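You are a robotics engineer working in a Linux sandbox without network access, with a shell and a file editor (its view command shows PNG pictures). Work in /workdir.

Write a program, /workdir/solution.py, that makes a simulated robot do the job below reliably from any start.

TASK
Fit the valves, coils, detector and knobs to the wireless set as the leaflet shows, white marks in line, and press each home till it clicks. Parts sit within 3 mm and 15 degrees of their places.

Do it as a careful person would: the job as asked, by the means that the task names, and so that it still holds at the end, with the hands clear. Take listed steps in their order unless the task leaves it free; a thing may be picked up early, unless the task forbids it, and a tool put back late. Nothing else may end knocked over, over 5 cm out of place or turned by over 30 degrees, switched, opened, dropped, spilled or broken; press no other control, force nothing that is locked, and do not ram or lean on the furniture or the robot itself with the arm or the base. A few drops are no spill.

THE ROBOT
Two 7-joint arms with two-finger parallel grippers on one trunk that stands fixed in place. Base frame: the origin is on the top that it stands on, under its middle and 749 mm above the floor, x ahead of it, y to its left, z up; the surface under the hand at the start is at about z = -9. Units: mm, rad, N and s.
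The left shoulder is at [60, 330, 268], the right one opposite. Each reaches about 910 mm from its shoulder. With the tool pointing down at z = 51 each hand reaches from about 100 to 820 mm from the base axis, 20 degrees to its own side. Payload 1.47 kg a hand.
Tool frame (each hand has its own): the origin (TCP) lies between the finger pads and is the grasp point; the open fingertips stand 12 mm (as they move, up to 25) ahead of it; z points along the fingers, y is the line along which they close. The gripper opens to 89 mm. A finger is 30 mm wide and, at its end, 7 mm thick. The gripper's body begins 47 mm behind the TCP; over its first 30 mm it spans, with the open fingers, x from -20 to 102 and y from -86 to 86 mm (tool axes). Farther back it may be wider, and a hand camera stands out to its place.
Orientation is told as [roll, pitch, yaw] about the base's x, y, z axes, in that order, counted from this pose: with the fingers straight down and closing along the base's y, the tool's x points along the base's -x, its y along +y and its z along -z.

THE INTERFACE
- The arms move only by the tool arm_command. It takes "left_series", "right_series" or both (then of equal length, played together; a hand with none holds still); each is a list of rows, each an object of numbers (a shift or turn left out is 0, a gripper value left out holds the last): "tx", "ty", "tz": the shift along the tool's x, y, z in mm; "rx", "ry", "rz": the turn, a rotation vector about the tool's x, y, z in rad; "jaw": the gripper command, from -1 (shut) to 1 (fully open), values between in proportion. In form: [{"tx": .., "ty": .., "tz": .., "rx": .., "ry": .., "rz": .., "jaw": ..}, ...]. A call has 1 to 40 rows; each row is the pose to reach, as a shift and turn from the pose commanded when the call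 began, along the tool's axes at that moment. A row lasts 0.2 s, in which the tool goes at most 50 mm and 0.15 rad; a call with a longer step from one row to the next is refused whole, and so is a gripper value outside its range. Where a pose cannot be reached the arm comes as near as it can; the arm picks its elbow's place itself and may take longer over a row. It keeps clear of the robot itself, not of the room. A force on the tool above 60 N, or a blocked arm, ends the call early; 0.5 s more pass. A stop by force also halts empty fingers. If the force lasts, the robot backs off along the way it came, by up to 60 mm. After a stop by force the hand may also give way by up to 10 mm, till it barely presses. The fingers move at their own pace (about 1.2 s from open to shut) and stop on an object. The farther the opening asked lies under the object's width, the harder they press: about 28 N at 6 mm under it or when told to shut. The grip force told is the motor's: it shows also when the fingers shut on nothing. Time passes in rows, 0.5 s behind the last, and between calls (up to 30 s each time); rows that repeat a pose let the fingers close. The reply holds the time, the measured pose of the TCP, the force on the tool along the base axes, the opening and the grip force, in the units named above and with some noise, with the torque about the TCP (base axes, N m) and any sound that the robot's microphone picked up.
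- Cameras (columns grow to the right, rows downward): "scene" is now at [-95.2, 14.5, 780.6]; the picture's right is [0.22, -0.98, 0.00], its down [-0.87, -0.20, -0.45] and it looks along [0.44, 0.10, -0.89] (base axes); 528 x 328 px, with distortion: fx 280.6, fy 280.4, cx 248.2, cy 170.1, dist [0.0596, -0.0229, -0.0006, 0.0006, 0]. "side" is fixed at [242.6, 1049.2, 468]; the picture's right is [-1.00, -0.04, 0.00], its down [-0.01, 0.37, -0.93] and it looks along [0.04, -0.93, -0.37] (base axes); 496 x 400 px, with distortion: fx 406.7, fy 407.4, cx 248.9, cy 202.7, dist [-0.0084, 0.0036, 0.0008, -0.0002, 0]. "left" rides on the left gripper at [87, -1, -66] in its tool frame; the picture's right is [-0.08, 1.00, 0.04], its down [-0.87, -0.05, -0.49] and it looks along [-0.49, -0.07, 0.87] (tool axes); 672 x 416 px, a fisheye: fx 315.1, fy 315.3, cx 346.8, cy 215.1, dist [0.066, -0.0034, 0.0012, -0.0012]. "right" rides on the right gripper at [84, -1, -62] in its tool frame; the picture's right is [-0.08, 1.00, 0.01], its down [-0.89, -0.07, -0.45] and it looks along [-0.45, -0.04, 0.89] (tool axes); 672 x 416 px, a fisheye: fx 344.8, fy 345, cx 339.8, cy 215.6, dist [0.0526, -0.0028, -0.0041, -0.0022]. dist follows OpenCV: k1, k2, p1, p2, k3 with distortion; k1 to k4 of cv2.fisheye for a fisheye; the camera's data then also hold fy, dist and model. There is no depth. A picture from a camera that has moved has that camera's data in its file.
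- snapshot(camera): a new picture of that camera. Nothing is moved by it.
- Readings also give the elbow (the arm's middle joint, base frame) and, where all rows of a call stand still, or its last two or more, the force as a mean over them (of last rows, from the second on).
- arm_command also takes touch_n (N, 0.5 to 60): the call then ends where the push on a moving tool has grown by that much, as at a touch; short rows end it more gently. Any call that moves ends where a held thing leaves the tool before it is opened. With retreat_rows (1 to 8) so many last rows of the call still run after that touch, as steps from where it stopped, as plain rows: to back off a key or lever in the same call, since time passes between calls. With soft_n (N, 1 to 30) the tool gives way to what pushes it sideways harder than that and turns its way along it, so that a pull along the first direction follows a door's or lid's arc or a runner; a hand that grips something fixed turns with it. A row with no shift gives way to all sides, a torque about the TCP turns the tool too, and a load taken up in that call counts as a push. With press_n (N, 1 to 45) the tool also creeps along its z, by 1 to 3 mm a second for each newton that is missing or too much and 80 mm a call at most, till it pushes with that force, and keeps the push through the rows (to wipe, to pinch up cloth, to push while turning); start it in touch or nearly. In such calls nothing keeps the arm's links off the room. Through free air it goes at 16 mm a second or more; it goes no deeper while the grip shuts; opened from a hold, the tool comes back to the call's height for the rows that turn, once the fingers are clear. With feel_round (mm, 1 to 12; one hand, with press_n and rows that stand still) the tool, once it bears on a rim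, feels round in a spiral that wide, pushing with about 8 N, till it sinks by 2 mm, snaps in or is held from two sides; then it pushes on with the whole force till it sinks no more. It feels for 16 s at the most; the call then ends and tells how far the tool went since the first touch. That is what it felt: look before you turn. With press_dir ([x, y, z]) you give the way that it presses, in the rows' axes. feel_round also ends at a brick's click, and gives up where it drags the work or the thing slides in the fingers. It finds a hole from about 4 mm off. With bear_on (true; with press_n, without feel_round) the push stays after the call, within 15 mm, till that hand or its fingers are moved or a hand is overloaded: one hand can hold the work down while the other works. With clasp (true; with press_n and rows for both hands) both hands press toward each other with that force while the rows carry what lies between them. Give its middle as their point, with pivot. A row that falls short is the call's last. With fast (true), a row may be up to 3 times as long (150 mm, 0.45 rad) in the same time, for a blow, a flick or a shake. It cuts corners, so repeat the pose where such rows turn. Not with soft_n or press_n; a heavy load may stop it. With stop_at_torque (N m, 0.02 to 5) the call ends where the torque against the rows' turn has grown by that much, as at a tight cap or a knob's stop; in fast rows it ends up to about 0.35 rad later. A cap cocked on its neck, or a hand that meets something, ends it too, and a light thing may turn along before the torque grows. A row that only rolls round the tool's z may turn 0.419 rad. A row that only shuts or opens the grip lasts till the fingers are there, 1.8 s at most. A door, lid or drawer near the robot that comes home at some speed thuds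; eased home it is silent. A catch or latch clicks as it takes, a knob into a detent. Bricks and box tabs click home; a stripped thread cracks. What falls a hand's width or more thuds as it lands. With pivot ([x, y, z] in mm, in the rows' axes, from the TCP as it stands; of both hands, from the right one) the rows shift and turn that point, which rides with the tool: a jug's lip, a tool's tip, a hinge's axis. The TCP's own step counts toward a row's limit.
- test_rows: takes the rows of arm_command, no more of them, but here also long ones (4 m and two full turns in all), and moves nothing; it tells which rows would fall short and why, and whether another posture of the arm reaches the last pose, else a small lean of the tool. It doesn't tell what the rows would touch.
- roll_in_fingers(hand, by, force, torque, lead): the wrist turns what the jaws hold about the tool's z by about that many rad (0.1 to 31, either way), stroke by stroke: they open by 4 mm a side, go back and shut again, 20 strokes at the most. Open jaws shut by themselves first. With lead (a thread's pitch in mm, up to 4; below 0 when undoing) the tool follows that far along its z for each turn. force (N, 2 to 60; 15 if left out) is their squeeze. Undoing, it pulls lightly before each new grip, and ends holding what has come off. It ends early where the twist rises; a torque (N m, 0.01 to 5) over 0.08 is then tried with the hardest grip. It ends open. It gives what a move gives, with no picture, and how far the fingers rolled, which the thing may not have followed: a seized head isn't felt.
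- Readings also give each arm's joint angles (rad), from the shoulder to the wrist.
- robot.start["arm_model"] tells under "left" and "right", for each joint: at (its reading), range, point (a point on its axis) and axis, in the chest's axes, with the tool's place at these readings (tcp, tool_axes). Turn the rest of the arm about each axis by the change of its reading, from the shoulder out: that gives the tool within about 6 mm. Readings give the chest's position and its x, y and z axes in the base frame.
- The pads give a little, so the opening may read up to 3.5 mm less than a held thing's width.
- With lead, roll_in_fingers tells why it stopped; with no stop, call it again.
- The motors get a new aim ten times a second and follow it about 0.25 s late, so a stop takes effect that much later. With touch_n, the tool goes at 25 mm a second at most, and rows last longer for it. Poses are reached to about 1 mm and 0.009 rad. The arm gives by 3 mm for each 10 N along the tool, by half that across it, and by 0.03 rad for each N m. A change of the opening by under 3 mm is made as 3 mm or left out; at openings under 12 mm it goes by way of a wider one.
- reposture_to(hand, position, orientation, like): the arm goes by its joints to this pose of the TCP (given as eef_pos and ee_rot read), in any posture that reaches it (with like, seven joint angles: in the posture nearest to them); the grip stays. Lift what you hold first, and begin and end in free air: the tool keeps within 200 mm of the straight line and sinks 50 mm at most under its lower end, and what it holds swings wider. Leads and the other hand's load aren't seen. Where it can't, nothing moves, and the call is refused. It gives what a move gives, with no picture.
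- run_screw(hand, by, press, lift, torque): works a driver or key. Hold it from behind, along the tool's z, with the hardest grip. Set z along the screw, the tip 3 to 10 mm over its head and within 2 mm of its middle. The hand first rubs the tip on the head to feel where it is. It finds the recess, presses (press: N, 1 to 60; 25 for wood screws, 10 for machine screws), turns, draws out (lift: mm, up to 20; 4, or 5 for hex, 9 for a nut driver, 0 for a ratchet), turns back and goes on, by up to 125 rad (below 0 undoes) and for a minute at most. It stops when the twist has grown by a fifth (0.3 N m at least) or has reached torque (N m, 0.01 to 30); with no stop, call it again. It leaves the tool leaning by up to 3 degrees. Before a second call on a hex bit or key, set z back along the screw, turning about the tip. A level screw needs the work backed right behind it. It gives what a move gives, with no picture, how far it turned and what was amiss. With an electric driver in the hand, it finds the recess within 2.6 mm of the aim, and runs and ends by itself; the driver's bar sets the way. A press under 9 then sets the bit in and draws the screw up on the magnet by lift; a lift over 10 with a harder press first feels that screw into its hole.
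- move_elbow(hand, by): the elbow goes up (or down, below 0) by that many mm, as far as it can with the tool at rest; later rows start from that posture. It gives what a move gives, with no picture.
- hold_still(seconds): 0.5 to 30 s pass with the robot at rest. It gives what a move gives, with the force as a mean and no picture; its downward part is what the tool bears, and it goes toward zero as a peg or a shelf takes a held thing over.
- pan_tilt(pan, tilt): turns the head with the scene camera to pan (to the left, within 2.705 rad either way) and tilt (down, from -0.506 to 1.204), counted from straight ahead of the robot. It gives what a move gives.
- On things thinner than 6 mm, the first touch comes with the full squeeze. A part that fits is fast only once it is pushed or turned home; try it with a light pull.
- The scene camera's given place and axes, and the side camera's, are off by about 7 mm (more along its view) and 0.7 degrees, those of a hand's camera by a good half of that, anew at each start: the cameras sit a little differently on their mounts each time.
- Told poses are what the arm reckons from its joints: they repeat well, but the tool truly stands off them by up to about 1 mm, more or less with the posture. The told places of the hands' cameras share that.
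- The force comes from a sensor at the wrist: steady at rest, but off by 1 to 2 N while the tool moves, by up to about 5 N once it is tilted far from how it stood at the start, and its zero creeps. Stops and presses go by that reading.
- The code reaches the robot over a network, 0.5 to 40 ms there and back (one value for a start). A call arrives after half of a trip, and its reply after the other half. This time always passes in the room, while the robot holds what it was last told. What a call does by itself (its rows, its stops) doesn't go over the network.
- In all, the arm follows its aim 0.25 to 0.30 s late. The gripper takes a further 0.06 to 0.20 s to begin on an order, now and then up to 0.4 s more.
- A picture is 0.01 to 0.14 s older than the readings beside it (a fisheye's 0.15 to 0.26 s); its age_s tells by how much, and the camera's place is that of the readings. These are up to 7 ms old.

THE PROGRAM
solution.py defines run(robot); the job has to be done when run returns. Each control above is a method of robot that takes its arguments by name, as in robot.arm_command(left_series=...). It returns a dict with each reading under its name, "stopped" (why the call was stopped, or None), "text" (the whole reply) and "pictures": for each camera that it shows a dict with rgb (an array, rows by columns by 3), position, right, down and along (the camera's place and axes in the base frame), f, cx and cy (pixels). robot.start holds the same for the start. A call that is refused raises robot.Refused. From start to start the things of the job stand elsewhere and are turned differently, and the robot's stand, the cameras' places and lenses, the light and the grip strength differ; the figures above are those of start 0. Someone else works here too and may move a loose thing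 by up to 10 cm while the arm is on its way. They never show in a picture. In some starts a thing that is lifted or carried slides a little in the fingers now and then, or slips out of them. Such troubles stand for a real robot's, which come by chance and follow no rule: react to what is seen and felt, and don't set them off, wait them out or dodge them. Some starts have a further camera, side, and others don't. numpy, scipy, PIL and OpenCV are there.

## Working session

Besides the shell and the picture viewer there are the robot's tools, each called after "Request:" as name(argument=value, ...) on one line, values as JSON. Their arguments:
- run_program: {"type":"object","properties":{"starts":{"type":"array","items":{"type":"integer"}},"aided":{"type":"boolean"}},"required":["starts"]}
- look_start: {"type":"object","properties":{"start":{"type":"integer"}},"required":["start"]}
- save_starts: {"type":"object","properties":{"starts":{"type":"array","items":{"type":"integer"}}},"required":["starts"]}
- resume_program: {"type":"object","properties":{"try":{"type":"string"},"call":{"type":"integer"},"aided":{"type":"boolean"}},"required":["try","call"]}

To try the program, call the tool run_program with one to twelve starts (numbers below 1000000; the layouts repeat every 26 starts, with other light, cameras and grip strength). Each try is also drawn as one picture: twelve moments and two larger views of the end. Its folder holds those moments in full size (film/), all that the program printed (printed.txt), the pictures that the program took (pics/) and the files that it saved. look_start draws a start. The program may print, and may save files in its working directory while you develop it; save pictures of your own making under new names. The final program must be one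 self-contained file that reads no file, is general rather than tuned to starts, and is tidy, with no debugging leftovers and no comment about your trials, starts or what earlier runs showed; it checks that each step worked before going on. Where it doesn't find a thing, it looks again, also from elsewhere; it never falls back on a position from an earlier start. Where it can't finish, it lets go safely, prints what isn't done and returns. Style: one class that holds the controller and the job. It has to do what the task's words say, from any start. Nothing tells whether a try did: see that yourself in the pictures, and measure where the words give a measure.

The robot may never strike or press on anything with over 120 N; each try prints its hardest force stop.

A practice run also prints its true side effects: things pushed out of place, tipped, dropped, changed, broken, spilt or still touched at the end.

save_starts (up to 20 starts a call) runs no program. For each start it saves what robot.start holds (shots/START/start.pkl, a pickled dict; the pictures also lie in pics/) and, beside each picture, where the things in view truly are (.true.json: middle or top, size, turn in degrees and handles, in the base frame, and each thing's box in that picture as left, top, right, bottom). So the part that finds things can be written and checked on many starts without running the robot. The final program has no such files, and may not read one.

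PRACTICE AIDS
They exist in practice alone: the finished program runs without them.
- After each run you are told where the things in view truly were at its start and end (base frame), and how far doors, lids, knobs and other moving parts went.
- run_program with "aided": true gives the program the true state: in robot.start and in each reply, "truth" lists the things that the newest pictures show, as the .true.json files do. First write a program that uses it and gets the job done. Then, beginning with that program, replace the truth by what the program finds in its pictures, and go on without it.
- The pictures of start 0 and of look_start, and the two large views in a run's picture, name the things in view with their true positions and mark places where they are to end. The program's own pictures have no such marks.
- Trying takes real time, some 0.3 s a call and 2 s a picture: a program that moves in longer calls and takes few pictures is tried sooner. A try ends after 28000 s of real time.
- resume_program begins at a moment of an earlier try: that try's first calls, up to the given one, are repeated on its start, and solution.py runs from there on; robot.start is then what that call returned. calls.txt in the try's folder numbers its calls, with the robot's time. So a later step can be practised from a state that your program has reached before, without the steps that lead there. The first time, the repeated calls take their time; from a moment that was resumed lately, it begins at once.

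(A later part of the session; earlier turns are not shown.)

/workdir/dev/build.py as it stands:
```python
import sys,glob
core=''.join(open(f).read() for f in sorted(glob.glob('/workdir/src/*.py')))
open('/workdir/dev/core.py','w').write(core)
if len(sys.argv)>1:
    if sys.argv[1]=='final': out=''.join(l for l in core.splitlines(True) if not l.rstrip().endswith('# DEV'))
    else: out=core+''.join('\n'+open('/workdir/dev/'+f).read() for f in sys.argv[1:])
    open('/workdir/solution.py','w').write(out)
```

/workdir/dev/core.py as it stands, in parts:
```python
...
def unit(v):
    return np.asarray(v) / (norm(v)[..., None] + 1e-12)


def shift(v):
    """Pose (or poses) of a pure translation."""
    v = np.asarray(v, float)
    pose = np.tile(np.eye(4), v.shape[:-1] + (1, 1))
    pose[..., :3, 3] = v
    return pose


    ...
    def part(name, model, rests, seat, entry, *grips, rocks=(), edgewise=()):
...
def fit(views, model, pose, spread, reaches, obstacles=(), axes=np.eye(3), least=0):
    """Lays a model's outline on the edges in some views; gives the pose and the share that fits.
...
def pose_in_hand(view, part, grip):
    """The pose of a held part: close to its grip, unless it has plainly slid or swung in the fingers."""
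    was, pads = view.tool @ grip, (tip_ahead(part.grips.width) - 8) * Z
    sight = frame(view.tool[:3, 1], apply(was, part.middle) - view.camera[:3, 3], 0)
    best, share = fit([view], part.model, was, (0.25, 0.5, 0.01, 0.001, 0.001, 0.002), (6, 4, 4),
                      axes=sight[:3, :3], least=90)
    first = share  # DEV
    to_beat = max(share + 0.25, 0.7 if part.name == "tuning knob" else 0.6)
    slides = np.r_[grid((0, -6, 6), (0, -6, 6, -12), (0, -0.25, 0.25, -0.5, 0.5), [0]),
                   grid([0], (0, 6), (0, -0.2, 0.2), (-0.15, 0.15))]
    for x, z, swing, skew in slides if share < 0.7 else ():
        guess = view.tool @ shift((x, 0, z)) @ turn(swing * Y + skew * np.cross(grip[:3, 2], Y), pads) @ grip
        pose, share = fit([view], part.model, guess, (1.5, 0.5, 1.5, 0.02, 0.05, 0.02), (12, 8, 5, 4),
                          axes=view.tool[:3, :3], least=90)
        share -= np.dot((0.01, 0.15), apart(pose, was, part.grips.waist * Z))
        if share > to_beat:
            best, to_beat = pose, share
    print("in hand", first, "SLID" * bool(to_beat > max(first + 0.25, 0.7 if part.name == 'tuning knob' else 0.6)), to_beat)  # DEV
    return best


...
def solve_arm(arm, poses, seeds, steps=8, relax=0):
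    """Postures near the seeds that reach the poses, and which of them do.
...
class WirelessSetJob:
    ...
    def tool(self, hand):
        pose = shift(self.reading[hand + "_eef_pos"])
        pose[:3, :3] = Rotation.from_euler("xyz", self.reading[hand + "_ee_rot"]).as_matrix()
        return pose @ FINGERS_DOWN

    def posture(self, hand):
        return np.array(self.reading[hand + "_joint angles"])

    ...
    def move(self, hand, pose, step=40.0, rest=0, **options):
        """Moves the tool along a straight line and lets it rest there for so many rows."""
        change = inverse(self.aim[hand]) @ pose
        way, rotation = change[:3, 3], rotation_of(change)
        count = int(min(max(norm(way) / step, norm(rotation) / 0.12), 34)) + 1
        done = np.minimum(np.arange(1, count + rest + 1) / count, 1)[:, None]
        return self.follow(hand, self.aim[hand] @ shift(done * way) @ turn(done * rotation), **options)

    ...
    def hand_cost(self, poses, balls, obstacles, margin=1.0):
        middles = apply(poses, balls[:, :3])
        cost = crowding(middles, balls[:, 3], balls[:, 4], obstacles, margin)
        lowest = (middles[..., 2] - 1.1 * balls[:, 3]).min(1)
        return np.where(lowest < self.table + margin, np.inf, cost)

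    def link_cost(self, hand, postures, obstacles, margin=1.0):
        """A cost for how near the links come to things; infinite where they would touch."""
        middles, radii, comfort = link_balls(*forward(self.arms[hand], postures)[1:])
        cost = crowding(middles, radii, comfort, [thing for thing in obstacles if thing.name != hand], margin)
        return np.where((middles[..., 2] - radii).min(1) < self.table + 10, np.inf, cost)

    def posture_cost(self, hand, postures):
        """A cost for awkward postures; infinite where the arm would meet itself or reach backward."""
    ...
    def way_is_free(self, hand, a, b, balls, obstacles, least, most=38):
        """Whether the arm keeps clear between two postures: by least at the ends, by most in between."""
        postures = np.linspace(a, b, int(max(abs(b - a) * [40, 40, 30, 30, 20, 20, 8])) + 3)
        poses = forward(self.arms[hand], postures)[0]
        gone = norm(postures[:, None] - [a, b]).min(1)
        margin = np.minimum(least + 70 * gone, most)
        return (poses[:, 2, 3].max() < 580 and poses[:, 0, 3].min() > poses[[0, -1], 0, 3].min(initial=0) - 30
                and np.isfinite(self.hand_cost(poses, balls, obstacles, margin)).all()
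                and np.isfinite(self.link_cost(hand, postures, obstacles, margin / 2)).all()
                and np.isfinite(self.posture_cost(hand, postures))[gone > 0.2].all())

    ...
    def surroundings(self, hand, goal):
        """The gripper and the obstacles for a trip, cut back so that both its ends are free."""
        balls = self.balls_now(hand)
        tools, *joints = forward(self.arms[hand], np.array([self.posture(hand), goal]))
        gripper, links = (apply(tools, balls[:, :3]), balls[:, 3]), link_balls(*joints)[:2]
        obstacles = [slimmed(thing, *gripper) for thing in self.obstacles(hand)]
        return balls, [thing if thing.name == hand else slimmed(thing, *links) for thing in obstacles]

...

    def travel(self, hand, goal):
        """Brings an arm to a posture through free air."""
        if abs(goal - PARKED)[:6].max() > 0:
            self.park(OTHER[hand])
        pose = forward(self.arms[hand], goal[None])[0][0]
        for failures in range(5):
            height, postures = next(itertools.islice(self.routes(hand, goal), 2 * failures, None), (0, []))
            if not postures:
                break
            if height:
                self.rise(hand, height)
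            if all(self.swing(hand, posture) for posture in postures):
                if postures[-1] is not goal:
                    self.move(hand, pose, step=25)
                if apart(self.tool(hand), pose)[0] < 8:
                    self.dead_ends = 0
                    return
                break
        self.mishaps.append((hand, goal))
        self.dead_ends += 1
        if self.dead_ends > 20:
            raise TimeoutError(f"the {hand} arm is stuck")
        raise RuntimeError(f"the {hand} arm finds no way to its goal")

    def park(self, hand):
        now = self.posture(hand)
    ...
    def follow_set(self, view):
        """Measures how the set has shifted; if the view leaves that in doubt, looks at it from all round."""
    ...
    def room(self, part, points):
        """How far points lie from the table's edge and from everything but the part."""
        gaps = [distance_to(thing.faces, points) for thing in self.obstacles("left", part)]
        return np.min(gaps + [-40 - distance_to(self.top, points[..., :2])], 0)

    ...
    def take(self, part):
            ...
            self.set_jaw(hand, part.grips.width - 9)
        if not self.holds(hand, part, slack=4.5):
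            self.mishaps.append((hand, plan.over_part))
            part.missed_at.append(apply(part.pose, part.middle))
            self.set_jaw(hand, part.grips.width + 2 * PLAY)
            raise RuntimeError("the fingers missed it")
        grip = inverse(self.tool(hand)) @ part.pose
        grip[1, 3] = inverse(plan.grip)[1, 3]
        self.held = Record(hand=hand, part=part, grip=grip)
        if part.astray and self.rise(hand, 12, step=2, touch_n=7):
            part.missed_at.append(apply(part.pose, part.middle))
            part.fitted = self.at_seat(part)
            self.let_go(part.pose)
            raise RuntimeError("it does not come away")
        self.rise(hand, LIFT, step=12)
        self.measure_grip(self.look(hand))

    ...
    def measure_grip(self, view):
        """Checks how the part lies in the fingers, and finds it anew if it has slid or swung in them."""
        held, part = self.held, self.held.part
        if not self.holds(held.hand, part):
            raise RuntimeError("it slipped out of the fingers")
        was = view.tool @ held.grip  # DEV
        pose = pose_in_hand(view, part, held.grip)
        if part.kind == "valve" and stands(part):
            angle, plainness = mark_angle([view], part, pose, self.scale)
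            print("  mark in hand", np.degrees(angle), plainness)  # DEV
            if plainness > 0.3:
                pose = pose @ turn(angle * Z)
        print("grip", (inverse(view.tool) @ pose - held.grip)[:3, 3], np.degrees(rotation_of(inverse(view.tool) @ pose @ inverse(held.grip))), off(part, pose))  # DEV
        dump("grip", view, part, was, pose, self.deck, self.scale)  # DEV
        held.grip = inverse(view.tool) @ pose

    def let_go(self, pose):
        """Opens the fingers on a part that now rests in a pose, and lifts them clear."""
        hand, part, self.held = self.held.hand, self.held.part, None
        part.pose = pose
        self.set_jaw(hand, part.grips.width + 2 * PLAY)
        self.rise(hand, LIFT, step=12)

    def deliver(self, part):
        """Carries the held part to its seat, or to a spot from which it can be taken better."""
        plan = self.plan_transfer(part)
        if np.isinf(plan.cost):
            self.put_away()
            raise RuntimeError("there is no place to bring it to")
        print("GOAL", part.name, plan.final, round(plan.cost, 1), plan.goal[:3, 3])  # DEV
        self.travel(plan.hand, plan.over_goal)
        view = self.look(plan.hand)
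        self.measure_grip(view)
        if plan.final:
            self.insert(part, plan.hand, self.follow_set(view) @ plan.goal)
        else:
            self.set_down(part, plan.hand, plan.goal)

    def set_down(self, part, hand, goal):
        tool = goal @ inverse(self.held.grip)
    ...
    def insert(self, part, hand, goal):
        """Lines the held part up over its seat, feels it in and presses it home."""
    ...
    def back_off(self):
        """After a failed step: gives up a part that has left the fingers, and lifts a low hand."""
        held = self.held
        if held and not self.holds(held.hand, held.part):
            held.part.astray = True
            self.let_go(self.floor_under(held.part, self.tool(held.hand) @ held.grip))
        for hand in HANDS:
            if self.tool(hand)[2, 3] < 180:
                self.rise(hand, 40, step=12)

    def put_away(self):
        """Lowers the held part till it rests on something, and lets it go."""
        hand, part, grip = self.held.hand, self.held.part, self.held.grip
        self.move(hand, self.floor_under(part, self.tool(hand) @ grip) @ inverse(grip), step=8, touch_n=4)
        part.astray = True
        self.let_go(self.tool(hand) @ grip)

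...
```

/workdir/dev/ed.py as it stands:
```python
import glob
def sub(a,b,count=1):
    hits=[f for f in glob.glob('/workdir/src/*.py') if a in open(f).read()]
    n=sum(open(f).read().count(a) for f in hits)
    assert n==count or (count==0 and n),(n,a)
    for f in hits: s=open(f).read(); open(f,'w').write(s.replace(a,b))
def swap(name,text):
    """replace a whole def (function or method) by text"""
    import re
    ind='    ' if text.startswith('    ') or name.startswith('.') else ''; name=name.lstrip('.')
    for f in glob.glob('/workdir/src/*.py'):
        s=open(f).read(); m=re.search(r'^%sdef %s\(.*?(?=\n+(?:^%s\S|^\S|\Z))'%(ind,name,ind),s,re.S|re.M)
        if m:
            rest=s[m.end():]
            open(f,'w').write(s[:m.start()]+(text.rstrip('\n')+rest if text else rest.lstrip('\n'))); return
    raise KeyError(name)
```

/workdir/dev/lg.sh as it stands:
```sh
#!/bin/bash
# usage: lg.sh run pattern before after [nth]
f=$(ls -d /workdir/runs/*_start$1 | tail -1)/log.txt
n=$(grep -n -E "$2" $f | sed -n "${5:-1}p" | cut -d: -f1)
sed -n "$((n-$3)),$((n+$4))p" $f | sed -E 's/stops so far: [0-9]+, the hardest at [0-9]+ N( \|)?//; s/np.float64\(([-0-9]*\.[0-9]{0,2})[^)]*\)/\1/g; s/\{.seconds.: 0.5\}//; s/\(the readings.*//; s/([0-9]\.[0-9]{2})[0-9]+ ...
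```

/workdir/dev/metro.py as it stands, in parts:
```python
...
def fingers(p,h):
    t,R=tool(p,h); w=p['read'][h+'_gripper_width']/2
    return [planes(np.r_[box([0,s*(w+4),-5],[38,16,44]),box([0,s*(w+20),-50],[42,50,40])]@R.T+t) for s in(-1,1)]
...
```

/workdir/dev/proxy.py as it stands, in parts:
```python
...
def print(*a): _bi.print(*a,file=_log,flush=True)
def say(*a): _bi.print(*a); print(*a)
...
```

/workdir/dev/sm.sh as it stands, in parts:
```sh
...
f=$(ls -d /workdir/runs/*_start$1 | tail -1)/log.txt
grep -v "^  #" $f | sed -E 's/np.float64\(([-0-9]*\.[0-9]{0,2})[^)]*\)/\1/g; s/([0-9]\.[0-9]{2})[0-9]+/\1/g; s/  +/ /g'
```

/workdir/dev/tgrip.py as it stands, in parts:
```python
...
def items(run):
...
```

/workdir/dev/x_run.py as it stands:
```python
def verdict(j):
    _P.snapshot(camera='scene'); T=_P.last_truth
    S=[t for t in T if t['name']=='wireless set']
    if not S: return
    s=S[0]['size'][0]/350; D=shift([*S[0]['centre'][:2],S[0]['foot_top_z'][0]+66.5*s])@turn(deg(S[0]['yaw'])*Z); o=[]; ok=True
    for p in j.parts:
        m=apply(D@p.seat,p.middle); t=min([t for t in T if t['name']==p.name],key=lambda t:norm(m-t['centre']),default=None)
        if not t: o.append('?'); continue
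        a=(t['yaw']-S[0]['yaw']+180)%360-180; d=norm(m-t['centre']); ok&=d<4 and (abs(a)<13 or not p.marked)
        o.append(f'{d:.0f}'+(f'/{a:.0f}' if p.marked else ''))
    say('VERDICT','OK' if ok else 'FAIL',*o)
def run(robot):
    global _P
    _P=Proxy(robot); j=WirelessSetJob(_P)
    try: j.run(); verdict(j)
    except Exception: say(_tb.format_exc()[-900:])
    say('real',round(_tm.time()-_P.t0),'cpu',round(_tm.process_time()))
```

```bash
cd /workdir/dev; cat > tmp.py <<'E'
from ed import *
sub('''        return (poses[:, 2, 3].max() < 580 and poses[:, 0, 3].min() > poses[[0, -1], 0, 3].min(initial=0) - 30
''','''        return (poses[:, 2, 3].max() < max(580, self.tool(hand)[2, 3] + 25)
                and poses[:, 0, 3].min() > poses[[0, -1], 0, 3].min(initial=0) - 30
''')
sub('''    def travel(self, hand, goal):
''','''    def ease_off(self, hand):
        """Shifts a hand that finds no way on a little towards where it has more room."""
        poses = shift(30 * unit(self.random.normal(size=(40, 3)))) @ self.aim[hand]
        postures, good = solve_arm(self.arms[hand], poses, [self.posture(hand)] * len(poses))
        balls, obstacles = self.surroundings(hand, self.posture(hand))
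        cost = self.hand_cost(poses, balls, obstacles) + self.link_cost(hand, postures, obstacles)
        cost += np.minimum(self.posture_cost(hand, postures), 20) + abs(poses[:, 2, 3] - 350) / 100
        cost[~good] = np.inf
        say("ease off", hand, cost.min())  # DEV
        if np.isfinite(cost.min()):
            self.move(hand, poses[cost.argmin()], step=8, touch_n=5)

    def travel(self, hand, goal):
''')
sub('''            raise TimeoutError(f"the {hand} arm is stuck")
''','''            raise TimeoutError(f"the {hand} arm is stuck")
        if self.dead_ends > 2:
            self.ease_off(hand)
''')
E
python3 tmp.py; python3 build.py proxy.py x_run.py; W=150 ./lg.sh 472 "PRESS tuning knob False" 42 2 | grep -v -E "snap|look|swing"; grep -E "^(probe|PRESS|grip|GOAL|PLAN|TROUBLE)" ../runs/036_start472/log.txt | head -48 | cut -c1-130
```

```text
mark 0.0 0.68
PLAN tuning knob left True 0.1 (0, 0.0) [437.35 624.94  -0.23] [282.87  72.82  67.01]
  #144 next_step/take/set_jaw l t229.2 p[435.5, 661.3, 133.8] F[-0.3, -0.4, -0.1] w36.4 g0.0   cpu 6.4
confirm 0.85 (0.25, 0.05)
  both 0.86 (0.13, 0.00) low -0.00 [0. 0. 1.] OFF [ 0.33 -0.2  -0.23] yaw -1.5 tilt 0
  #148 take/move/follow l t232.8 p[436.8, 624.3, 68.1] F[-0.1, 0.0, 0.0] w36.4 g0.0  
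  #149 take/move/follow l t234.7 p[437.4, 624.5, 33.2] F[-0.2, 0.1, 0.1] w36.4 g0.1 {'touch_n': 7} 
  #150 next_step/take/set_jaw l t236.0 p[437.4, 624.5, 33.1] F[-0.2, 0.0, 0.0] w27.2 g24.2  
  #151 rise/move/follow l t237.5 p[437.1, 624.4, 89.4] F[-0.1, 0.0, -0.2] w27.2 g24.9  
in hand 0.84  1.09
grip [-0.06  0.32 -0.06] [ 0.  0. -0.] OFF [ 0.01 -0.01  0.7 ] yaw -1.5 tilt 0
GOAL tuning knob True 0.1 [282.87  72.82  67.01]
  #154 rise/move/follow l t239.9 p[436.3, 623.9, 208.0] F[-0.3, -0.1, -0.6] w27.2 g25.0  
in hand 0.30  0.7
grip [-0.01  0.11 -0.01] [-0. -0.  0.] OFF [  30.82 -479.29  135.57] yaw -0.7 tilt 0
deck 0.78 [ 0.27  0.2  -0.01] 
  #159 insert/move/follow l t247.1 p[284.1, 73.0, 124.9] F[-0.1, 0.1, -0.1] w27.2 g24.9 {'touch_n': 7}  cpu 0.8
in hand 0.13  0.7
grip [ 0.04 -0.01  0.03] [-0. -0.  0.] OFF [  31.6  -478.93   91.82] yaw -0.7 tilt 0
deck 0.72 [0.07 0.58 0.01] 
  #162 line_up/move/follow l t250.2 p[283.9, 72.9, 117.4] F[-0.2, -0.1, 0.2] w27.2 g24.3   cpu 0.9
  #163 feel_in/move/follow l t252.1 p[283.9, 73.3, 107.8] F[-0.4, 0.0, 0.2] w27.2 g24.9 {'touch_n': 5} 
probe [0. 0.] 5.7
  #164 press/move/follow l t253.2 p[284.0, 73.1, 107.7] F[-0.2, -0.5, 2.9] w27.2 g25.1  
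  #165 press/move/follow l t254.3 p[284.0, 73.3, 107.7] F[-1.0, 0.0, 6.6] w27.2 g25.2  
  #166 press/move/follow l t255.5 p[284.0, 73.2, 107.7] F[-1.8, 0.7, 9.1] w27.2 g24.3  
  #167 press/move/follow l t256.6 p[284.0, 73.0, 107.6] F[-3.7, 2.0, 14.0] w27.2 g25.2  
  #168 press/move/follow l t257.7 p[284.0, 73.0, 107.5] F[-4.6, 3.4, 16.8] w27.2 g25.0  
  #169 press/move/follow l t258.9 p[283.9, 73.0, 107.5] F[-3.0, 4.6, 20.1] w27.2 g24.6  
  #170 press/move/follow l t260.0 p[283.9, 73.0, 107.4] F[-2.7, 3.4, 21.5] w27.2 g25.1  
  #171 press/move/follow l t261.1 p[283.8, 73.1, 107.4] F[-3.1, 3.8, 24.9] w27.2 g24.6  
PRESS tuning knob False 25 7.1
  #172 press/move/follow l t262.5 p[283.6, 73.5, 107.7] F[-0.5, 0.4, 1.5] w27.2 g25.2  
TROUBLE tuning knob it did not find its way in
PLAN tuning knob left True 0.7 (15, 0.2) [252.36 551.49  -0.24] [262.73 186.13  67.  ]
grip [-0.07  0.24 -0.06] [ 0.  0. -0.] OFF [ 0.59 -1.27 54.3 ] yaw 0.6 tilt 0
GOAL tuning knob True 0.5 [262.73 186.13  67.  ]
grip [-0.04  0.17 -0.04] [ 0.  0. -0.] OFF [  10.44 -365.25  134.99] yaw -0.9 tilt 0
grip [-0.    0.05 -0.  ] [ 0.  0. -0.] OFF [  10.99 -366.04   92.16] yaw -0.4 tilt 0
probe [0. 0.] 6.0
PRESS tuning knob [-3.7   3.33 26.04] 0.365499398832938
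PLAN tuning knob left True 0.1 (0, 0.0) [437.35 624.94  -0.23] [282.87  72.82  67.01]
grip [-0.06  0.32 -0.06] [ 0.  0. -0.] OFF [ 0.01 -0.01  0.7 ] yaw -1.5 tilt 0
GOAL tuning knob True 0.1 [282.87  72.82  67.01]
grip [-0.01  0.11 -0.01] [-0. -0.  0.] OFF [  30.82 -479.29  135.57] yaw -0.7 tilt 0
grip [ 0.04 -0.01  0.03] [-0. -0.  0.] OFF [  31.6  -478.93   91.82] yaw -0.7 tilt 0
probe [0. 0.] 5.7
PRESS tuning knob False 25 7.1
TROUBLE tuning knob it did not find its way in
GOAL tuning knob True 0.0 [283.42  73.57  67.01]
grip [-0.   -0.04 -0.  ] [-0. -0.  0.] OFF [  30.77 -478.08  135.36] yaw -0.7 tilt 0
grip [ 0.04 -0.03  0.04] [-0. -0.  0.] OFF [  32.19 -479.25   92.1 ] yaw -0.7 tilt 0
probe [0. 0.] 5.7
PRESS tuning knob False 25 7.2
TROUBLE tuning knob it did not find its way in
GOAL tuning knob True 3.0 [283.43  73.57  67.  ]
grip [-0.    0.01 -0.  ] [-0. -0.  0.] OFF [  31.16 -477.73  135.44] yaw -0.7 tilt 0
grip [ 0.04 -0.04  0.04] [-0. -0.  0.] OFF [  31.69 -479.22   92.27] yaw -0.7 tilt 0
probe [0. 0.] 5.8
PRESS tuning knob False 26 7.0
TROUBLE tuning knob it did not find its way in
GOAL tuning knob False 3.8 [515.88 524.    -0.23]
grip [0.19 0.1  6.35] [ 0.31  1.59 -0.23] OFF [-0.3   0.33  0.13] yaw -2.0 tilt 0
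PLAN tuning knob left True 0.1 (0, 0.0) [516.15 524.53  -0.24] [283.12  73.29  66.99]
grip [-0.18  0.31 -0.18] [-0.  0.  0.] OFF [-0.83  0.37 -0.24] yaw 2.3 tilt 0
GOAL tuning knob True 0.1 [283.12  73.29  66.99]
grip [ 0.16  0.14 -4.34] [0.18 2.87 0.18] OFF [  31.69 -478.9   139.51] yaw -0.8 tilt 0
grip [0.03 0.09 0.03] [-0.  0.  0.] OFF [  31.58 -478.98   92.09] yaw -0.3 tilt 0
probe [0. 0.] 6.3
PRESS tuning knob [-3.2   4.12 31.23] 0.10147042082159885
PLAN small knob left True 0.2 (0, 0.1) [444.4  442.89  -0.23] [273.37 129.62  66.97]
grip [-0.02  0.26 -0.02] [-0. -0.  0.] OFF [ 0.64  0.53 -0.79] yaw -159.6 tilt 0
GOAL small knob True 0.1 [273.37 129.62  66.97]
grip [-0.13 -0.04 -0.13] [-0. -0. -0.] OFF [-170.12 -312.77   79.76] yaw 119.5 tilt 0
grip [-0.17  0.2  -0.17] [-0. -0.  0.] OFF [-170.41 -313.9    37.13] yaw 119.5 tilt 0
probe [0. 0.] 5.9
PRESS small knob [-3.91  3.87 20.84] -1.535008890802544
PLAN crystal detector left False 8.5 (120, 1.5) [448.12 262.04   8.69] [492.   -17.59   8.69]
TROUBLE crystal detector it slipped out of the fingers
PLAN crystal detector right False 8.2 (90, 0.4) [467.41 224.1    8.7 ] [468.   153.59   8.69]
grip [-0.13  0.13 -0.13] [-0.  0.  0.] OFF [ 0.97  0.22 66.56] yaw -0.1 tilt 90
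GOAL crystal detector False 7.8 [492.    78.41   8.69]
```

```bash
cd /workdir/dev; cat > tmp.py <<'E'
import re,glob,collections,numpy as np
R=collections.defaultdict(list)
for f in sorted(glob.glob('/workdir/runs/03[46]_*/log.txt')+glob.glob('/workdir/runs/02[678]_*/log.txt')):
    seq=[];d=None
    for l in open(f):
        if l.startswith('probe'): seq=[]; d=float(l.split()[-1])
        m=re.search(r'press/move/follow .*p\[.*?, .*?, (.*?)\] F\[.*?, .*?, (.*?)\]',l)
        if m: seq.append((float(m[1]),float(m[2])))
        if l.startswith('PRESS') and seq and d is not None:
            left=float(l.split()[-1]); s=np.array(seq); s[:,0]+=left-s[-1,0]
            hi=s[s[:,0]>4.5]; name=' '.join(l.split()[1:3]); name=name if 'knob' in name else name.split()[1]
            k=hi[:,1].argmax() if len(hi) else None
            R[name].append((hi[k,1] if len(hi) else 0,hi[k,0] if len(hi) else 0,d,'False' in l,f.split('/')[-2])); d=None
for n,v in R.items():
    a=np.array([x[:3] for x in v]); print(n,len(v),'Fmax above 4.5:',np.percentile(a[:,0],[10,50,90,100]).round(),'left there',np.percentile(a[a[:,0]>12,1],[0,50,90,100]).round(1) if (a[:,0]>12).any() else '','depth',np.percentile(a[:,2],[0,10,50,90]).round(1))
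    print('   ',[(round(x[0]),round(float(x[1]),1),x[4][-3:]) for x in v if x[3] and x[0]>20])
E
python3 tmp.py; grep -E "^(probe|PRESS|grip|GOAL|PLAN|TROUBLE|drag|spot cry|located|in hand)" ../runs/036_start472/log.txt | sed -n '/^drag crystal/,/^PLAN purple/p' | cut -c1-130 | sed -E 's/np.float64//g' | head -50
```

```text
tuning knob 129 Fmax above 4.5: [-0. -0.  1. 34.] left there [ 5.9  7.3  8.4 14.5] depth [3.6 5.2 5.9 6.4]
    [(25, 7.5, '392'), (23, 7.4, '392'), (24, 7.3, '392'), (26, 7.2, '419'), (22, 8.4, '466'), (23, 8.0, '466'), (25, 7.1, '472'), (25, 7.2, '472'), (26, 7.0, '472')]
small knob 59 Fmax above 4.5: [-0.  0.  0.  1.] left there  depth [4.9 5.4 5.9 6.5]
    []
detector 58 Fmax above 4.5: [-1.  0.  1.  2.] left there  depth [5.  5.4 5.9 6.6]
    []
coil 119 Fmax above 4.5: [-1.  0.  0. 27.] left there [4.7 4.7 4.7 4.7] depth [4.5 5.4 5.9 6.5]
    [(27, 4.7, '427')]
valve 231 Fmax above 4.5: [ 6. 11. 16. 22.] left there [ 4.5  4.7  5.2 12.8] depth [3.5 4.2 4.9 5.4]
    []
drag crystal detector [29. -9. -0.] [-0. -0. -1.]
spot crystal detector [((0.73), 0, (-0.0)), ((0.44), 0, (-0.0)), ((0.26), 20, np
located OFF [ 17.29 -35.41  -0.3 ] yaw -16.3 tilt 90
PLAN crystal detector right False 8.2 (90, 0.4) [467.41 224.1    8.7 ] [468.   153.59   8.69]
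in hand 0.9118626173423803  1.1618626173423803
grip [-0.13  0.13 -0.13] [-0.  0.  0.] OFF [ 0.97  0.22 66.56] yaw -0.1 tilt 90
GOAL crystal detector False 7.8 [492.    78.41   8.69]
in hand 0.9075669857197388  1.1575669857197388
grip [0.02 0.02 0.01] [-0. -0.  0.] OFF [  33.18 -148.9    55.1 ] yaw 50.9 tilt 90
spot crystal detector [((0.73), 1, (0.0)), ((0.43), 1, (0.0)), ((0.14), 22, np.f
located OFF [  32.56 -148.62   -0.31] yaw 50.7 tilt 90
PLAN crystal detector left True 2.9 (25, 1.5) [491.61  78.8    8.69] [252.84 254.98  78.53]
in hand 0.8478260869565217  1.0978260869565217
grip [0.02 0.25 0.02] [ 0.  0. -0.] OFF [ 0.7   0.36 54.63] yaw -0.5 tilt 90
GOAL crystal detector True 1.4 [252.84 254.98  78.53]
in hand 0.16942961236959692  0.6
grip [-0.01  0.16 -0.01] [ 0.  0. -0.] OFF [-237.95  186.34  147.22] yaw -79.6 tilt 90
in hand 0.1781888569134378  0.6
grip [0.   0.12 0.  ] [ 0.  0. -0.] OFF [-239.04  186.39  104.14] yaw -79.6 tilt 90
probe [0. 0.] 5.6
PRESS crystal detector False 9 -6.4
PRESS crystal detector False 0 -8.3
TROUBLE crystal detector it does not click
spot crystal detector [((0.21), 36, (-0.0)), ((0.1), 33, (0.91)), ((0.08), 3, np
located OFF [-8.56 -2.02 -4.08] yaw 0.4 tilt 56
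PLAN crystal detector left False 13.3 (120, 2.2) [229.68 249.85  74.92] [492.   -17.59   8.69]
TROUBLE crystal detector it is no longer where it was
spot crystal detector [((0.1), 11, (0.16)), ((0.08), 20, (-0.98)), ((0.08), 20, 
spot crystal detector [((0.16), 2, (0.0)), ((0.1), 2, (-0.0)), ((0.08), 22, np.f
spot crystal detector [((0.13), 10, (-0.32)), ((0.09), 39, (0.37)), ((0.07), 24,
spot crystal detector [((0.27), 11, (0.48)), ((0.19), 22, (0.97)), ((0.09), 25, 
located OFF [-1.72 -0.58  1.99] yaw -179.4 tilt 56
PLAN crystal detector left True 3.5 (25, 2.2) [217.29 247.68  76.03] [252.36 254.05  78.59]
in hand 0.7105273967710731  0.9605273967710731
grip [-0.13  0.2  -0.1 ] [-0. -0.  0.] OFF [-1.12 -1.76 68.34] yaw -179.9 tilt 56
GOAL crystal detector True 1.3 [252.36 254.05  78.59]
in hand 0.4777777777777778  0.7277777777777779
grip [ 0.   -0.04  0.  ] [-0. -0.  0.] OFF [25.08  4.77 76.79] yaw 0.4 tilt 56
in hand 0.4329323523170851 SLID 0.7618431881035597
grip [3.65 0.34 3.93] [ 0.11 10.55  0.13] OFF [20.72  4.64 31.89] yaw 0.3 tilt 56
probe [0. 0.] 5.7
PRESS crystal detector [-0.17  1.03  8.47] -1.069218207537645
located OFF [-0.45 -0.38 -0.76] yaw -0.5 tilt 91
PLAN purple coil left False 8.8 (120, 1.5) [186.94 586.38   8.72] [420.   501.14   8.71]
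```

```bash
cd /workdir/dev; cat > tmp.py <<'E'
import re,glob,collections,numpy as np
R=collections.defaultdict(list)
for f in sorted(glob.glob('/workdir/runs/03[46]_*/log.txt')+glob.glob('/workdir/runs/02[345678]_*/log.txt')):
    cur=None
    for l in open(f):
        if l.startswith('GOAL'):
            cur=None
            if ' True ' in l:
                name=' '.join(l.split()[1:3]); name=name if 'valve' not in name else 'valve'; cur=dict(s=[],ok=False,n=0,run=f.split('/')[-2]); R[name].append(cur)
        if cur is None: continue
        if l.startswith('in hand'): w=l.split(); cur['s'].append(float(w[-1] if 'SLID' in l else w[2]))
        if l.startswith('probe'): cur['n']+=1
        if l.startswith('PRESS'): cur['ok']='False' not in l; 
        if l.startswith(('TROUBLE','PLAN')): cur=None
for n,v in R.items():
    v=[c for c in v if len(c['s'])==2 and c['n']]
    print(n,len(v),'ok: best-of-two pct',np.percentile([max(c['s']) for c in v if c['ok']],[0,2,10,50]).round(2),'first',np.percentile([c['s'][0] for c in v if c['ok']],[0,2,10,50]).round(2))
    print('   bad',[(c['run'][1:3]+c['run'][-4:],np.round(c['s'],2).tolist(),c['n']) for c in v if not c['ok']])
E
python3 tmp.py
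```

```text
tuning knob 201 ok: best-of-two pct [0.54 0.58 0.65 0.8 ] first [0.37 0.5  0.61 0.78]
   bad [('26t392', [0.43, 0.69], 8), ('26t392', [0.62, 0.66], 8), ('26t392', [0.65, 0.72], 8), ('27t419', [0.52, 0.69], 8), ('36t466', [0.64, 0.71], 11), ('36t466', [0.69, 0.63], 8), ('36t472', [0.3, 0.13], 1), ('36t472', [0.29, 0.13], 1), ('36t472', [0.29, 0.14], 1)]
small knob 95 ok: best-of-two pct [0.07 0.34 0.39 0.46] first [0.04 0.25 0.35 0.44]
   bad []
crystal detector 96 ok: best-of-two pct [0.46 0.56 0.76 0.85] first [0.46 0.52 0.7  0.84]
   bad [('24t297', [0.86, 0.81], 2), ('26t387', [0.76, 0.77], 21), ('36t472', [0.17, 0.18], 1)]
purple coil 99 ok: best-of-two pct [0.54 0.71 0.84 0.91] first [0.52 0.63 0.8  0.9 ]
   bad [('23t266', [0.91, 0.84], 21), ('27t419', [0.79, 0.8], 21), ('27t427', [0.92, 0.93], 3), ('27t427', [0.12, 0.15], 1), ('27t427', [0.61, 0.63], 1)]
orange coil 93 ok: best-of-two pct [0.69 0.76 0.85 0.92] first [0.68 0.69 0.84 0.92]
   bad []
valve 372 ok: best-of-two pct [0.59 0.78 0.81 0.88] first [0.59 0.75 0.8  0.87]
   bad []
```

```bash
cd /workdir/dev; cat > tmp.py <<'E'
from ed import *
sub('''    """The pose of a held part: close to its grip, unless it has plainly slid or swung in the fingers."""
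''','''    """A held part's pose, close to its grip unless it has plainly slid or swung, and the share that fits."""
''')
sub('''    best, share = fit([view], part.model, was, (0.25, 0.5, 0.01, 0.001, 0.001, 0.002), (6, 4, 4),
                      axes=sight[:3, :3], least=90)
    first = share  # DEV
    to_beat = max(share + 0.25,''','''    best = fit([view], part.model, was, (0.25, 0.5, 0.01, 0.001, 0.001, 0.002), (6, 4, 4),
               axes=sight[:3, :3], least=90)
    first = best[1]  # DEV
    to_beat = max(best[1] + 0.25,''')
sub("in slides if share < 0.7 else ():","in slides if best[1] < 0.7 else ():")
sub("            best, to_beat = pose, share\n","            best, to_beat = (pose, share), share\n")
sub('''        pose = pose_in_hand(view, part, held.grip)
''','''        pose, share = pose_in_hand(view, part, held.grip)
        held.doubts = held.doubts + 1 if share < 0.38 and part.name != "small knob" else 0
''')
sub("Record(hand=hand, part=part, grip=grip)","Record(hand=hand, part=part, grip=grip, doubts=0)")
sub('''            self.insert(part, plan.hand, self.follow_set(view) @ plan.goal)
        else:
''','''            self.insert(part, plan.hand, self.follow_set(view) @ plan.goal)
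        elif self.held.doubts > 1:
            self.put_away()
        else:
''')
sub('''        self.measure_grip(view)
        goal = self.follow_set(view) @ goal
''','''        self.measure_grip(view)
        if self.held.doubts > 1 and part.moves < 4:
            part.misses += 3
            raise RuntimeError("it has shifted in the fingers")
        goal = self.follow_set(view) @ goal
''')
sub('''        part.astray = True
        self.let_go(self.tool(hand) @ grip)
''','''        part.moves, part.misses, part.astray = part.moves + 1, 0, True
        self.let_go(self.tool(hand) @ grip)
''')
E
python3 tmp.py; python3 build.py proxy.py x_run.py; W=170 ./lg.sh 471 "TROUBLE crystal" 14 16 | grep -v -E "snap|look"; W=170 ./lg.sh 448 "TROUBLE orange" 10 14 | grep -v -E "snap|look"
```

```text
confirm 0.76 (0.36, 0.00)
  both 0.82 (0.24, 0.00) low -0.00 [-0.  1.  0.] OFF [-0.02 -0.38  0.73] yaw -0.3 tilt 90
  #228 take/move/follow l t351.7 p[449.2, 53.6, 59.9] F[0.4, 0.2, 0.0] w46.4 g0.1  
  #229 take/move/follow l t353.6 p[449.7, 53.2, 25.0] F[0.1, 0.2, 0.0] w46.4 g0.1 {'touch_n': 7} 
  #230 next_step/take/set_jaw l t355.2 p[449.7, 53.2, 25.1] F[0.1, 0.1, 0.3] w38.0 g23.5  
  #231 rise/move/follow l t356.7 p[450.0, 53.6, 80.0] F[0.3, -0.1, -0.2] w38.0 g23.4  
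in hand 0.13  0.6
grip [0.01 0.2  0.03] [-0. -0.  0.] OFF [-2.13  0.81 23.36] yaw -0.4 tilt 54
GOAL crystal detector False 6.5 [508.96 324.96   8.74]
  #234 rise/move/follow l t360.2 p[449.9, 53.0, 201.0] F[0.7, 0.3, -0.5] w38.0 g23.5   cpu 1.2
  #235 travel/<genexpr>/swing l t361.4 p[532.9, 351.0, 360.7] F[0.2, 0.0, -0.4] w38.0 g23.4  
  #236 travel/move/follow l t363.8 p[533.0, 347.8, 138.1] F[0.3, 0.1, 0.5] w28.4 g0.0  heard: thud | stopped in row 10 (left hand): the held thing left the tool; the comm
TROUBLE crystal detector the left arm finds no way to its goal
  #237 back_off/let_go/set_jaw l t365.1 p[533.1, 347.8, 137.9] F[0.1, 0.2, 0.1] w46.4 g0.0  
  #238 rise/move/follow l t366.7 p[533.4, 347.7, 193.8] F[0.2, 0.2, -0.1] w46.4 g0.1  
  #239 rise/move/follow l t367.6 p[532.9, 347.4, 233.2] F[0.1, 0.1, -0.6] w46.4 g0.1  
  #240 travel/<genexpr>/swing l t369.1 p[474.4, 312.4, 169.6] F[0.7, 0.2, 0.0] w46.4 g0.0  
  #241 travel/move/follow l t370.0 p[473.3, 311.9, 129.4] F[0.7, 0.0, -0.1] w46.4 g0.2  
  #244 travel/<genexpr>/swing l t373.2 p[557.7, 358.1, 207.8] F[0.2, 0.2, 0.0] w46.4 g0.0  
  #245 travel/move/follow l t374.6 p[558.2, 357.2, 127.9] F[0.3, -0.2, 0.2] w46.4 g0.1  
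spot crystal detector [(0.71, 21, -1.0), (0.27, 23, 0.34), (0.05, 15, -0.17)]
located OFF [-0.11 -0.63  0.53] yaw -179.8 tilt 180
lay flat crystal detector [ 0.  0. -1.] 3.51
  #248 take/lay_flat/set_jaw l t388.1 p[558.1, 357.0, 127.9] F[0.3, 0.0, -0.1] w26.4 g0.1   cpu 11.0
  #249 travel/<genexpr>/swing l t389.9 p[514.4, 347.7, 140.5] F[0.5, 0.1, -0.1] w26.4 g0.1  
  #539 swing/glide/follow l t887.5 p[695.9, 405.3, 360.0] F[0.6, -1.4, -1.7] w61.1 g23.3  
  #541 swing/glide/follow l t893.5 p[763.6, 339.2, 409.6] F[0.5, -1.4, -1.4] w61.1 g22.9  
  #543 swing/glide/follow l t899.3 p[793.6, 256.9, 437.6] F[0.4, -1.5, -1.4] w61.1 g23.3  
  #544 travel/<genexpr>/swing REFUSED it found no way there; nothing moved
  #546 swing/glide/follow l t906.4 p[783.2, 128.8, 434.4] F[0.5, -1.2, -1.5] w61.1 g23.4  
  #548 swing/glide/follow l t913.4 p[713.8, -11.5, 403.9] F[0.4, -1.0, -1.2] w61.1 g22.4  
  #550 swing/glide/follow l t920.4 p[581.7, -141.8, 369.1] F[0.5, -0.6, -1.1] w61.1 g22.5  
  #552 swing/glide/follow l t927.4 p[398.4, -226.8, 362.3] F[0.4, -0.4, -1.0] w61.1 g22.9  
  #554 swing/glide/follow l t934.7 p[209.8, -237.3, 396.5] F[0.0, -0.7, -0.8] w61.1 g22.1  
  #555 travel/move/follow l t936.0 p[210.5, -235.9, 340.4] F[0.1, -0.4, -0.6] w61.1 g22.3  left hand out of reach, approached as far as the arm can: row 3 (row 3: the arm
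TROUBLE orange coil the left arm finds no way to its goal
GOAL orange coil True 1.3 [ 192.28 -237.8    74.91]
  #556 travel/<genexpr>/swing l t938.6 p[391.5, -38.2, 406.4] F[0.5, -0.4, -0.8] w61.1 g23.1   cpu 1.3
  #557 travel/<genexpr>/swing l t940.3 p[209.2, -236.5, 355.9] F[0.7, -0.3, -0.9] w61.1 g22.4  
  #558 travel/move/follow l t941.0 p[209.3, -235.7, 342.7] F[0.2, -0.1, -0.6] w61.1 g23.1  left hand out of reach, approached as far as the arm can: row 1 (row 1: the arm
TROUBLE orange coil the left arm finds no way to its goal
GOAL orange coil True 6.3 [ 192.28 -237.8    74.91]
  #559 travel/<genexpr>/swing l t944.9 p[451.9, 77.8, 404.1] F[0.2, -0.3, -0.9] w61.1 g22.1   cpu 1.8
  #560 travel/<genexpr>/swing l t946.5 p[208.2, -235.8, 355.9] F[0.5, -0.5, -1.0] w61.1 g22.8  
  #561 travel/move/follow l t947.3 p[209.5, -235.8, 340.7] F[0.0, -0.6, -0.6] w61.1 g22.8  left hand out of reach, approached as far as the arm can: row 1 (row 1: the arm
TROUBLE orange coil the left arm finds no way to its goal
GOAL orange coil True 6.4 [ 192.28 -237.8    74.91]
  #562 rise/move/follow l t950.2 p[210.0, -235.7, 380.6] F[0.5, -0.8, -0.8] w61.1 g22.6   cpu 1.9
  #563 travel/<genexpr>/swing l t951.6 p[502.2, -40.3, 396.9] F[0.6, -0.5, -1.2] w61.1 g22.7  
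  #564 travel/<genexpr>/swing l t953.6 p[209.2, -235.5, 195.7] F[0.4, -0.3, -0.7] w61.1 g23.2  
```

```bash
cd /workdir/dev; cat > tmp.py <<'E'
import re,glob,collections,numpy as np
A=[]
for f in sorted(glob.glob('/workdir/runs/03[46]_*/log.txt')+glob.glob('/workdir/runs/02[345678]_*/log.txt')):
    cur=None
    for l in open(f):
        if l.startswith('PLAN'): cur=dict(name=' '.join(l.split()[1:3]),lean=re.search(r'\((\d+)',l)[1],s=[],ev=[],run=f.split('/')[-2]); A.append(cur)
        if cur is None: continue
        if l.startswith('in hand'): w=l.split(); cur['s'].append(round(float(w[-1] if 'SLID' in l else w[2]),2))
        if l.startswith('grip') and len(cur['s'])==1: cur['off']=l.split('OFF')[-1].strip()[:50]
        if l.startswith('PRESS'): cur['ev'].append('fail' if 'False' in l else 'ok')
        if l.startswith('TROUBLE'): cur['ev'].append(l.split(None,3)[3][:22])
print(len(A))
for c in A:
    if c['name']!='small knob' and c['s'] and min(c['s'][:3])<.38: print(c['run'][1:3]+c['run'][-4:],c['name'],c['lean'],c['s'][:4],c['ev'][:2],c['off'] if c['s'][0]<.38 else '')
E
python3 tmp.py
```

```text
1541
23t258 yellow valve 70 [0.16, 0.47] [] [ 0.65 -0.73  0.03] yaw -9.6 tilt 87
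23t270 green valve 90 [0.35, 0.29] [] [-1.36 -1.06  1.57] yaw -10.1 tilt 88
23t276 red valve 90 [0.35, 0.56] [] [ 1.06  0.5  55.18] yaw -9.4 tilt 87
23t282 red valve 70 [0.24, 0.49] [] [0.83 0.6  0.28] yaw -9.4 tilt 87
23t284 yellow valve 70 [0.21, 0.39] [] [ 0.88  0.77 -0.03] yaw -9.9 tilt 87
23t305 red valve 90 [0.27, 0.44] [] [ 1.11 -0.2   0.02] yaw 76.1 tilt 100
24t288 red valve 45 [0.0, 0.0] [] [0.93 0.47 1.56] yaw -9.9 tilt 87
24t289 crystal detector 90 [0.29, 0.34] [] [-0.35  0.22  0.25] yaw -0.0 tilt 91
24t293 green valve 55 [0.87, 0.32] [] 
24t298 yellow valve 45 [0.0, 0.0] [] [-1.54  0.29  0.07] yaw -9.6 tilt 87
25t344 orange coil 35 [0.96, 0.96, 0.31] ['the left arm finds no ', 'ok'] 
25t344 blue valve 45 [0.0, 0.0] [] grip [0.   0.04 0.  ] [ 0. -0.  0.]
25t351 yellow valve 70 [0.35, 0.43] [] grip [ 0.03 -0.07  0.04] [-0.  0.  0.]
25t354 red valve 90 [0.31, 0.44] [] grip [ 0.   -0.08  0.  ] [-0. -0.  0.]
25t354 yellow valve 90 [0.17, 0.4] [] grip [-0.01 -0.02 -0.01] [-0.  0.  0.]
25t360 red valve 70 [0.36, 0.5] [] grip [-0.08  0.06 -0.09] [ 0. -0. -0.]
25t360 yellow valve 45 [0.0, 0.0] [] grip [-0.    0.01 -0.  ] [0. 0. 0.]
26t362 yellow valve 70 [0.26, 0.41] [] [0.44 0.15 0.56] yaw -9.5 tilt 87
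26t366 red valve 45 [0.0, 0.0] [] [0.89 0.76 1.82] yaw -10.4 tilt 87
26t370 orange coil 35 [0.97, 0.92, 0.37] ['the left arm finds no ', 'ok'] 
26t374 yellow valve 90 [0.34, 0.58] [] [0.59 0.08 0.22] yaw -9.7 tilt 87
26t388 yellow valve 70 [0.17, 0.15] [] [0.77 0.31 0.21] yaw -8.9 tilt 88
27t417 green valve 70 [0.36, 0.37] [] [ 0.28 -0.13  1.05] yaw -10.9 tilt 87
27t420 crystal detector 120 [0.24, 0.26] [] [-0.48  0.18 56.07] yaw -0.0 tilt 90
27t420 yellow valve 70 [0.21, 0.39] [] [ 0.76  0.88 67.34] yaw -4.5 tilt 87
27t420 green valve 70 [0.36, 0.07] [] [-1.33  0.46 54.96] yaw -12.7 tilt 87
27t420 blue valve 90 [0.37, 0.41] [] [ 1.22  1.49 55.5 ] yaw -12.3 tilt 87
27t421 orange coil 35 [0.96, 0.84, 0.26] ['ok'] 
27t427 purple coil 25 [0.13, 0.12, 0.15] ['fail', 'fail'] [ 4.18 -5.61  0.24] yaw 38.8 tilt 65
28t417 green valve 70 [0.34, 0.36] [] [ 0.05 -0.1   1.01] yaw -11.0 tilt 87
28t431 tuning knob 15 [0.5, 0.37, 0.73] ['ok'] 
28t433 crystal detector 120 [0.36] ['the right arm finds no'] [-0.35 -0.67  0.6 ] yaw 0.5 tilt 90
28t433 blue valve 70 [0.47, 0.14] [] 
28t435 red valve 70 [0.13, 0.08] [] [ 0.76 -3.2  -4.25] yaw 83.5 tilt 100
28t438 red valve 70 [0.33, 0.44] [] [0.43 0.8  1.03] yaw -10.5 tilt 87
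34t442 crystal detector 90 [0.58, 0.33] [] 
34t444 green valve 90 [0.28, 0.5] [] [0.16 0.   0.29] yaw -8.9 tilt 87
34t457 tuning knob 15 [0.36, 0.43, 0.58] ['ok'] [ 0.    0.46 54.64] yaw 1.5 tilt 0
34t462 blue valve 45 [0.0, 0.0] [] [ 0.01 -0.76 -0.03] yaw -9.6 tilt 87
36t448 crystal detector 90 [0.3, 0.6, 0.58] ['ok'] [0.47 0.31 2.21] yaw 179.9 tilt 86
36t464 red valve 70 [0.27, 0.23] [] [0.63 0.7  0.77] yaw -10.2 tilt 87
36t465 crystal detector 90 [0.29, 0.27] [] [ 0.34 -0.07  0.58] yaw -0.3 tilt 90
36t465 red valve 90 [0.37, 0.52] [] [ 0.32  0.81 54.76] yaw -10.4 tilt 87
36t468 blue valve 90 [0.35, 0.52] [] [ 0.21  0.05 -0.1 ] yaw -9.3 tilt 87
36t469 green valve 45 [0.0, 0.0] [] [-0.21  0.77  1.  ] yaw -8.6 tilt 87
36t471 crystal detector 90 [0.14] ['the left arm finds no '] [-2.13  0.81 23.36] yaw -0.4 tilt 54
36t472 tuning knob 0 [0.85, 0.3, 0.13, 0.29] ['fail', 'it did not find its wa'] 
36t472 crystal detector 25 [0.85, 0.17, 0.18] ['fail', 'fail'] 
36t472 green valve 70 [0.38, 0.37] [] 
```

```bash
cd /workdir/dev; cat > tmp.py <<'E'
from ed import *
sub("elif self.held.doubts > 1:","elif self.held.doubts > 2:")
sub('''        """Checks how the part lies in the fingers, and finds it anew if it has slid or swung in them."""
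''','''        """Checks how the part lies in the fingers, and finds it anew if it has slid or swung in them.

        Views in a row that leave this in doubt are counted; the small knob never shows plainly.
        """
''')
E
python3 tmp.py; python3 build.py proxy.py x_run.py; cp ../src/* ../bak/s4/
```

```text
(no output)
```

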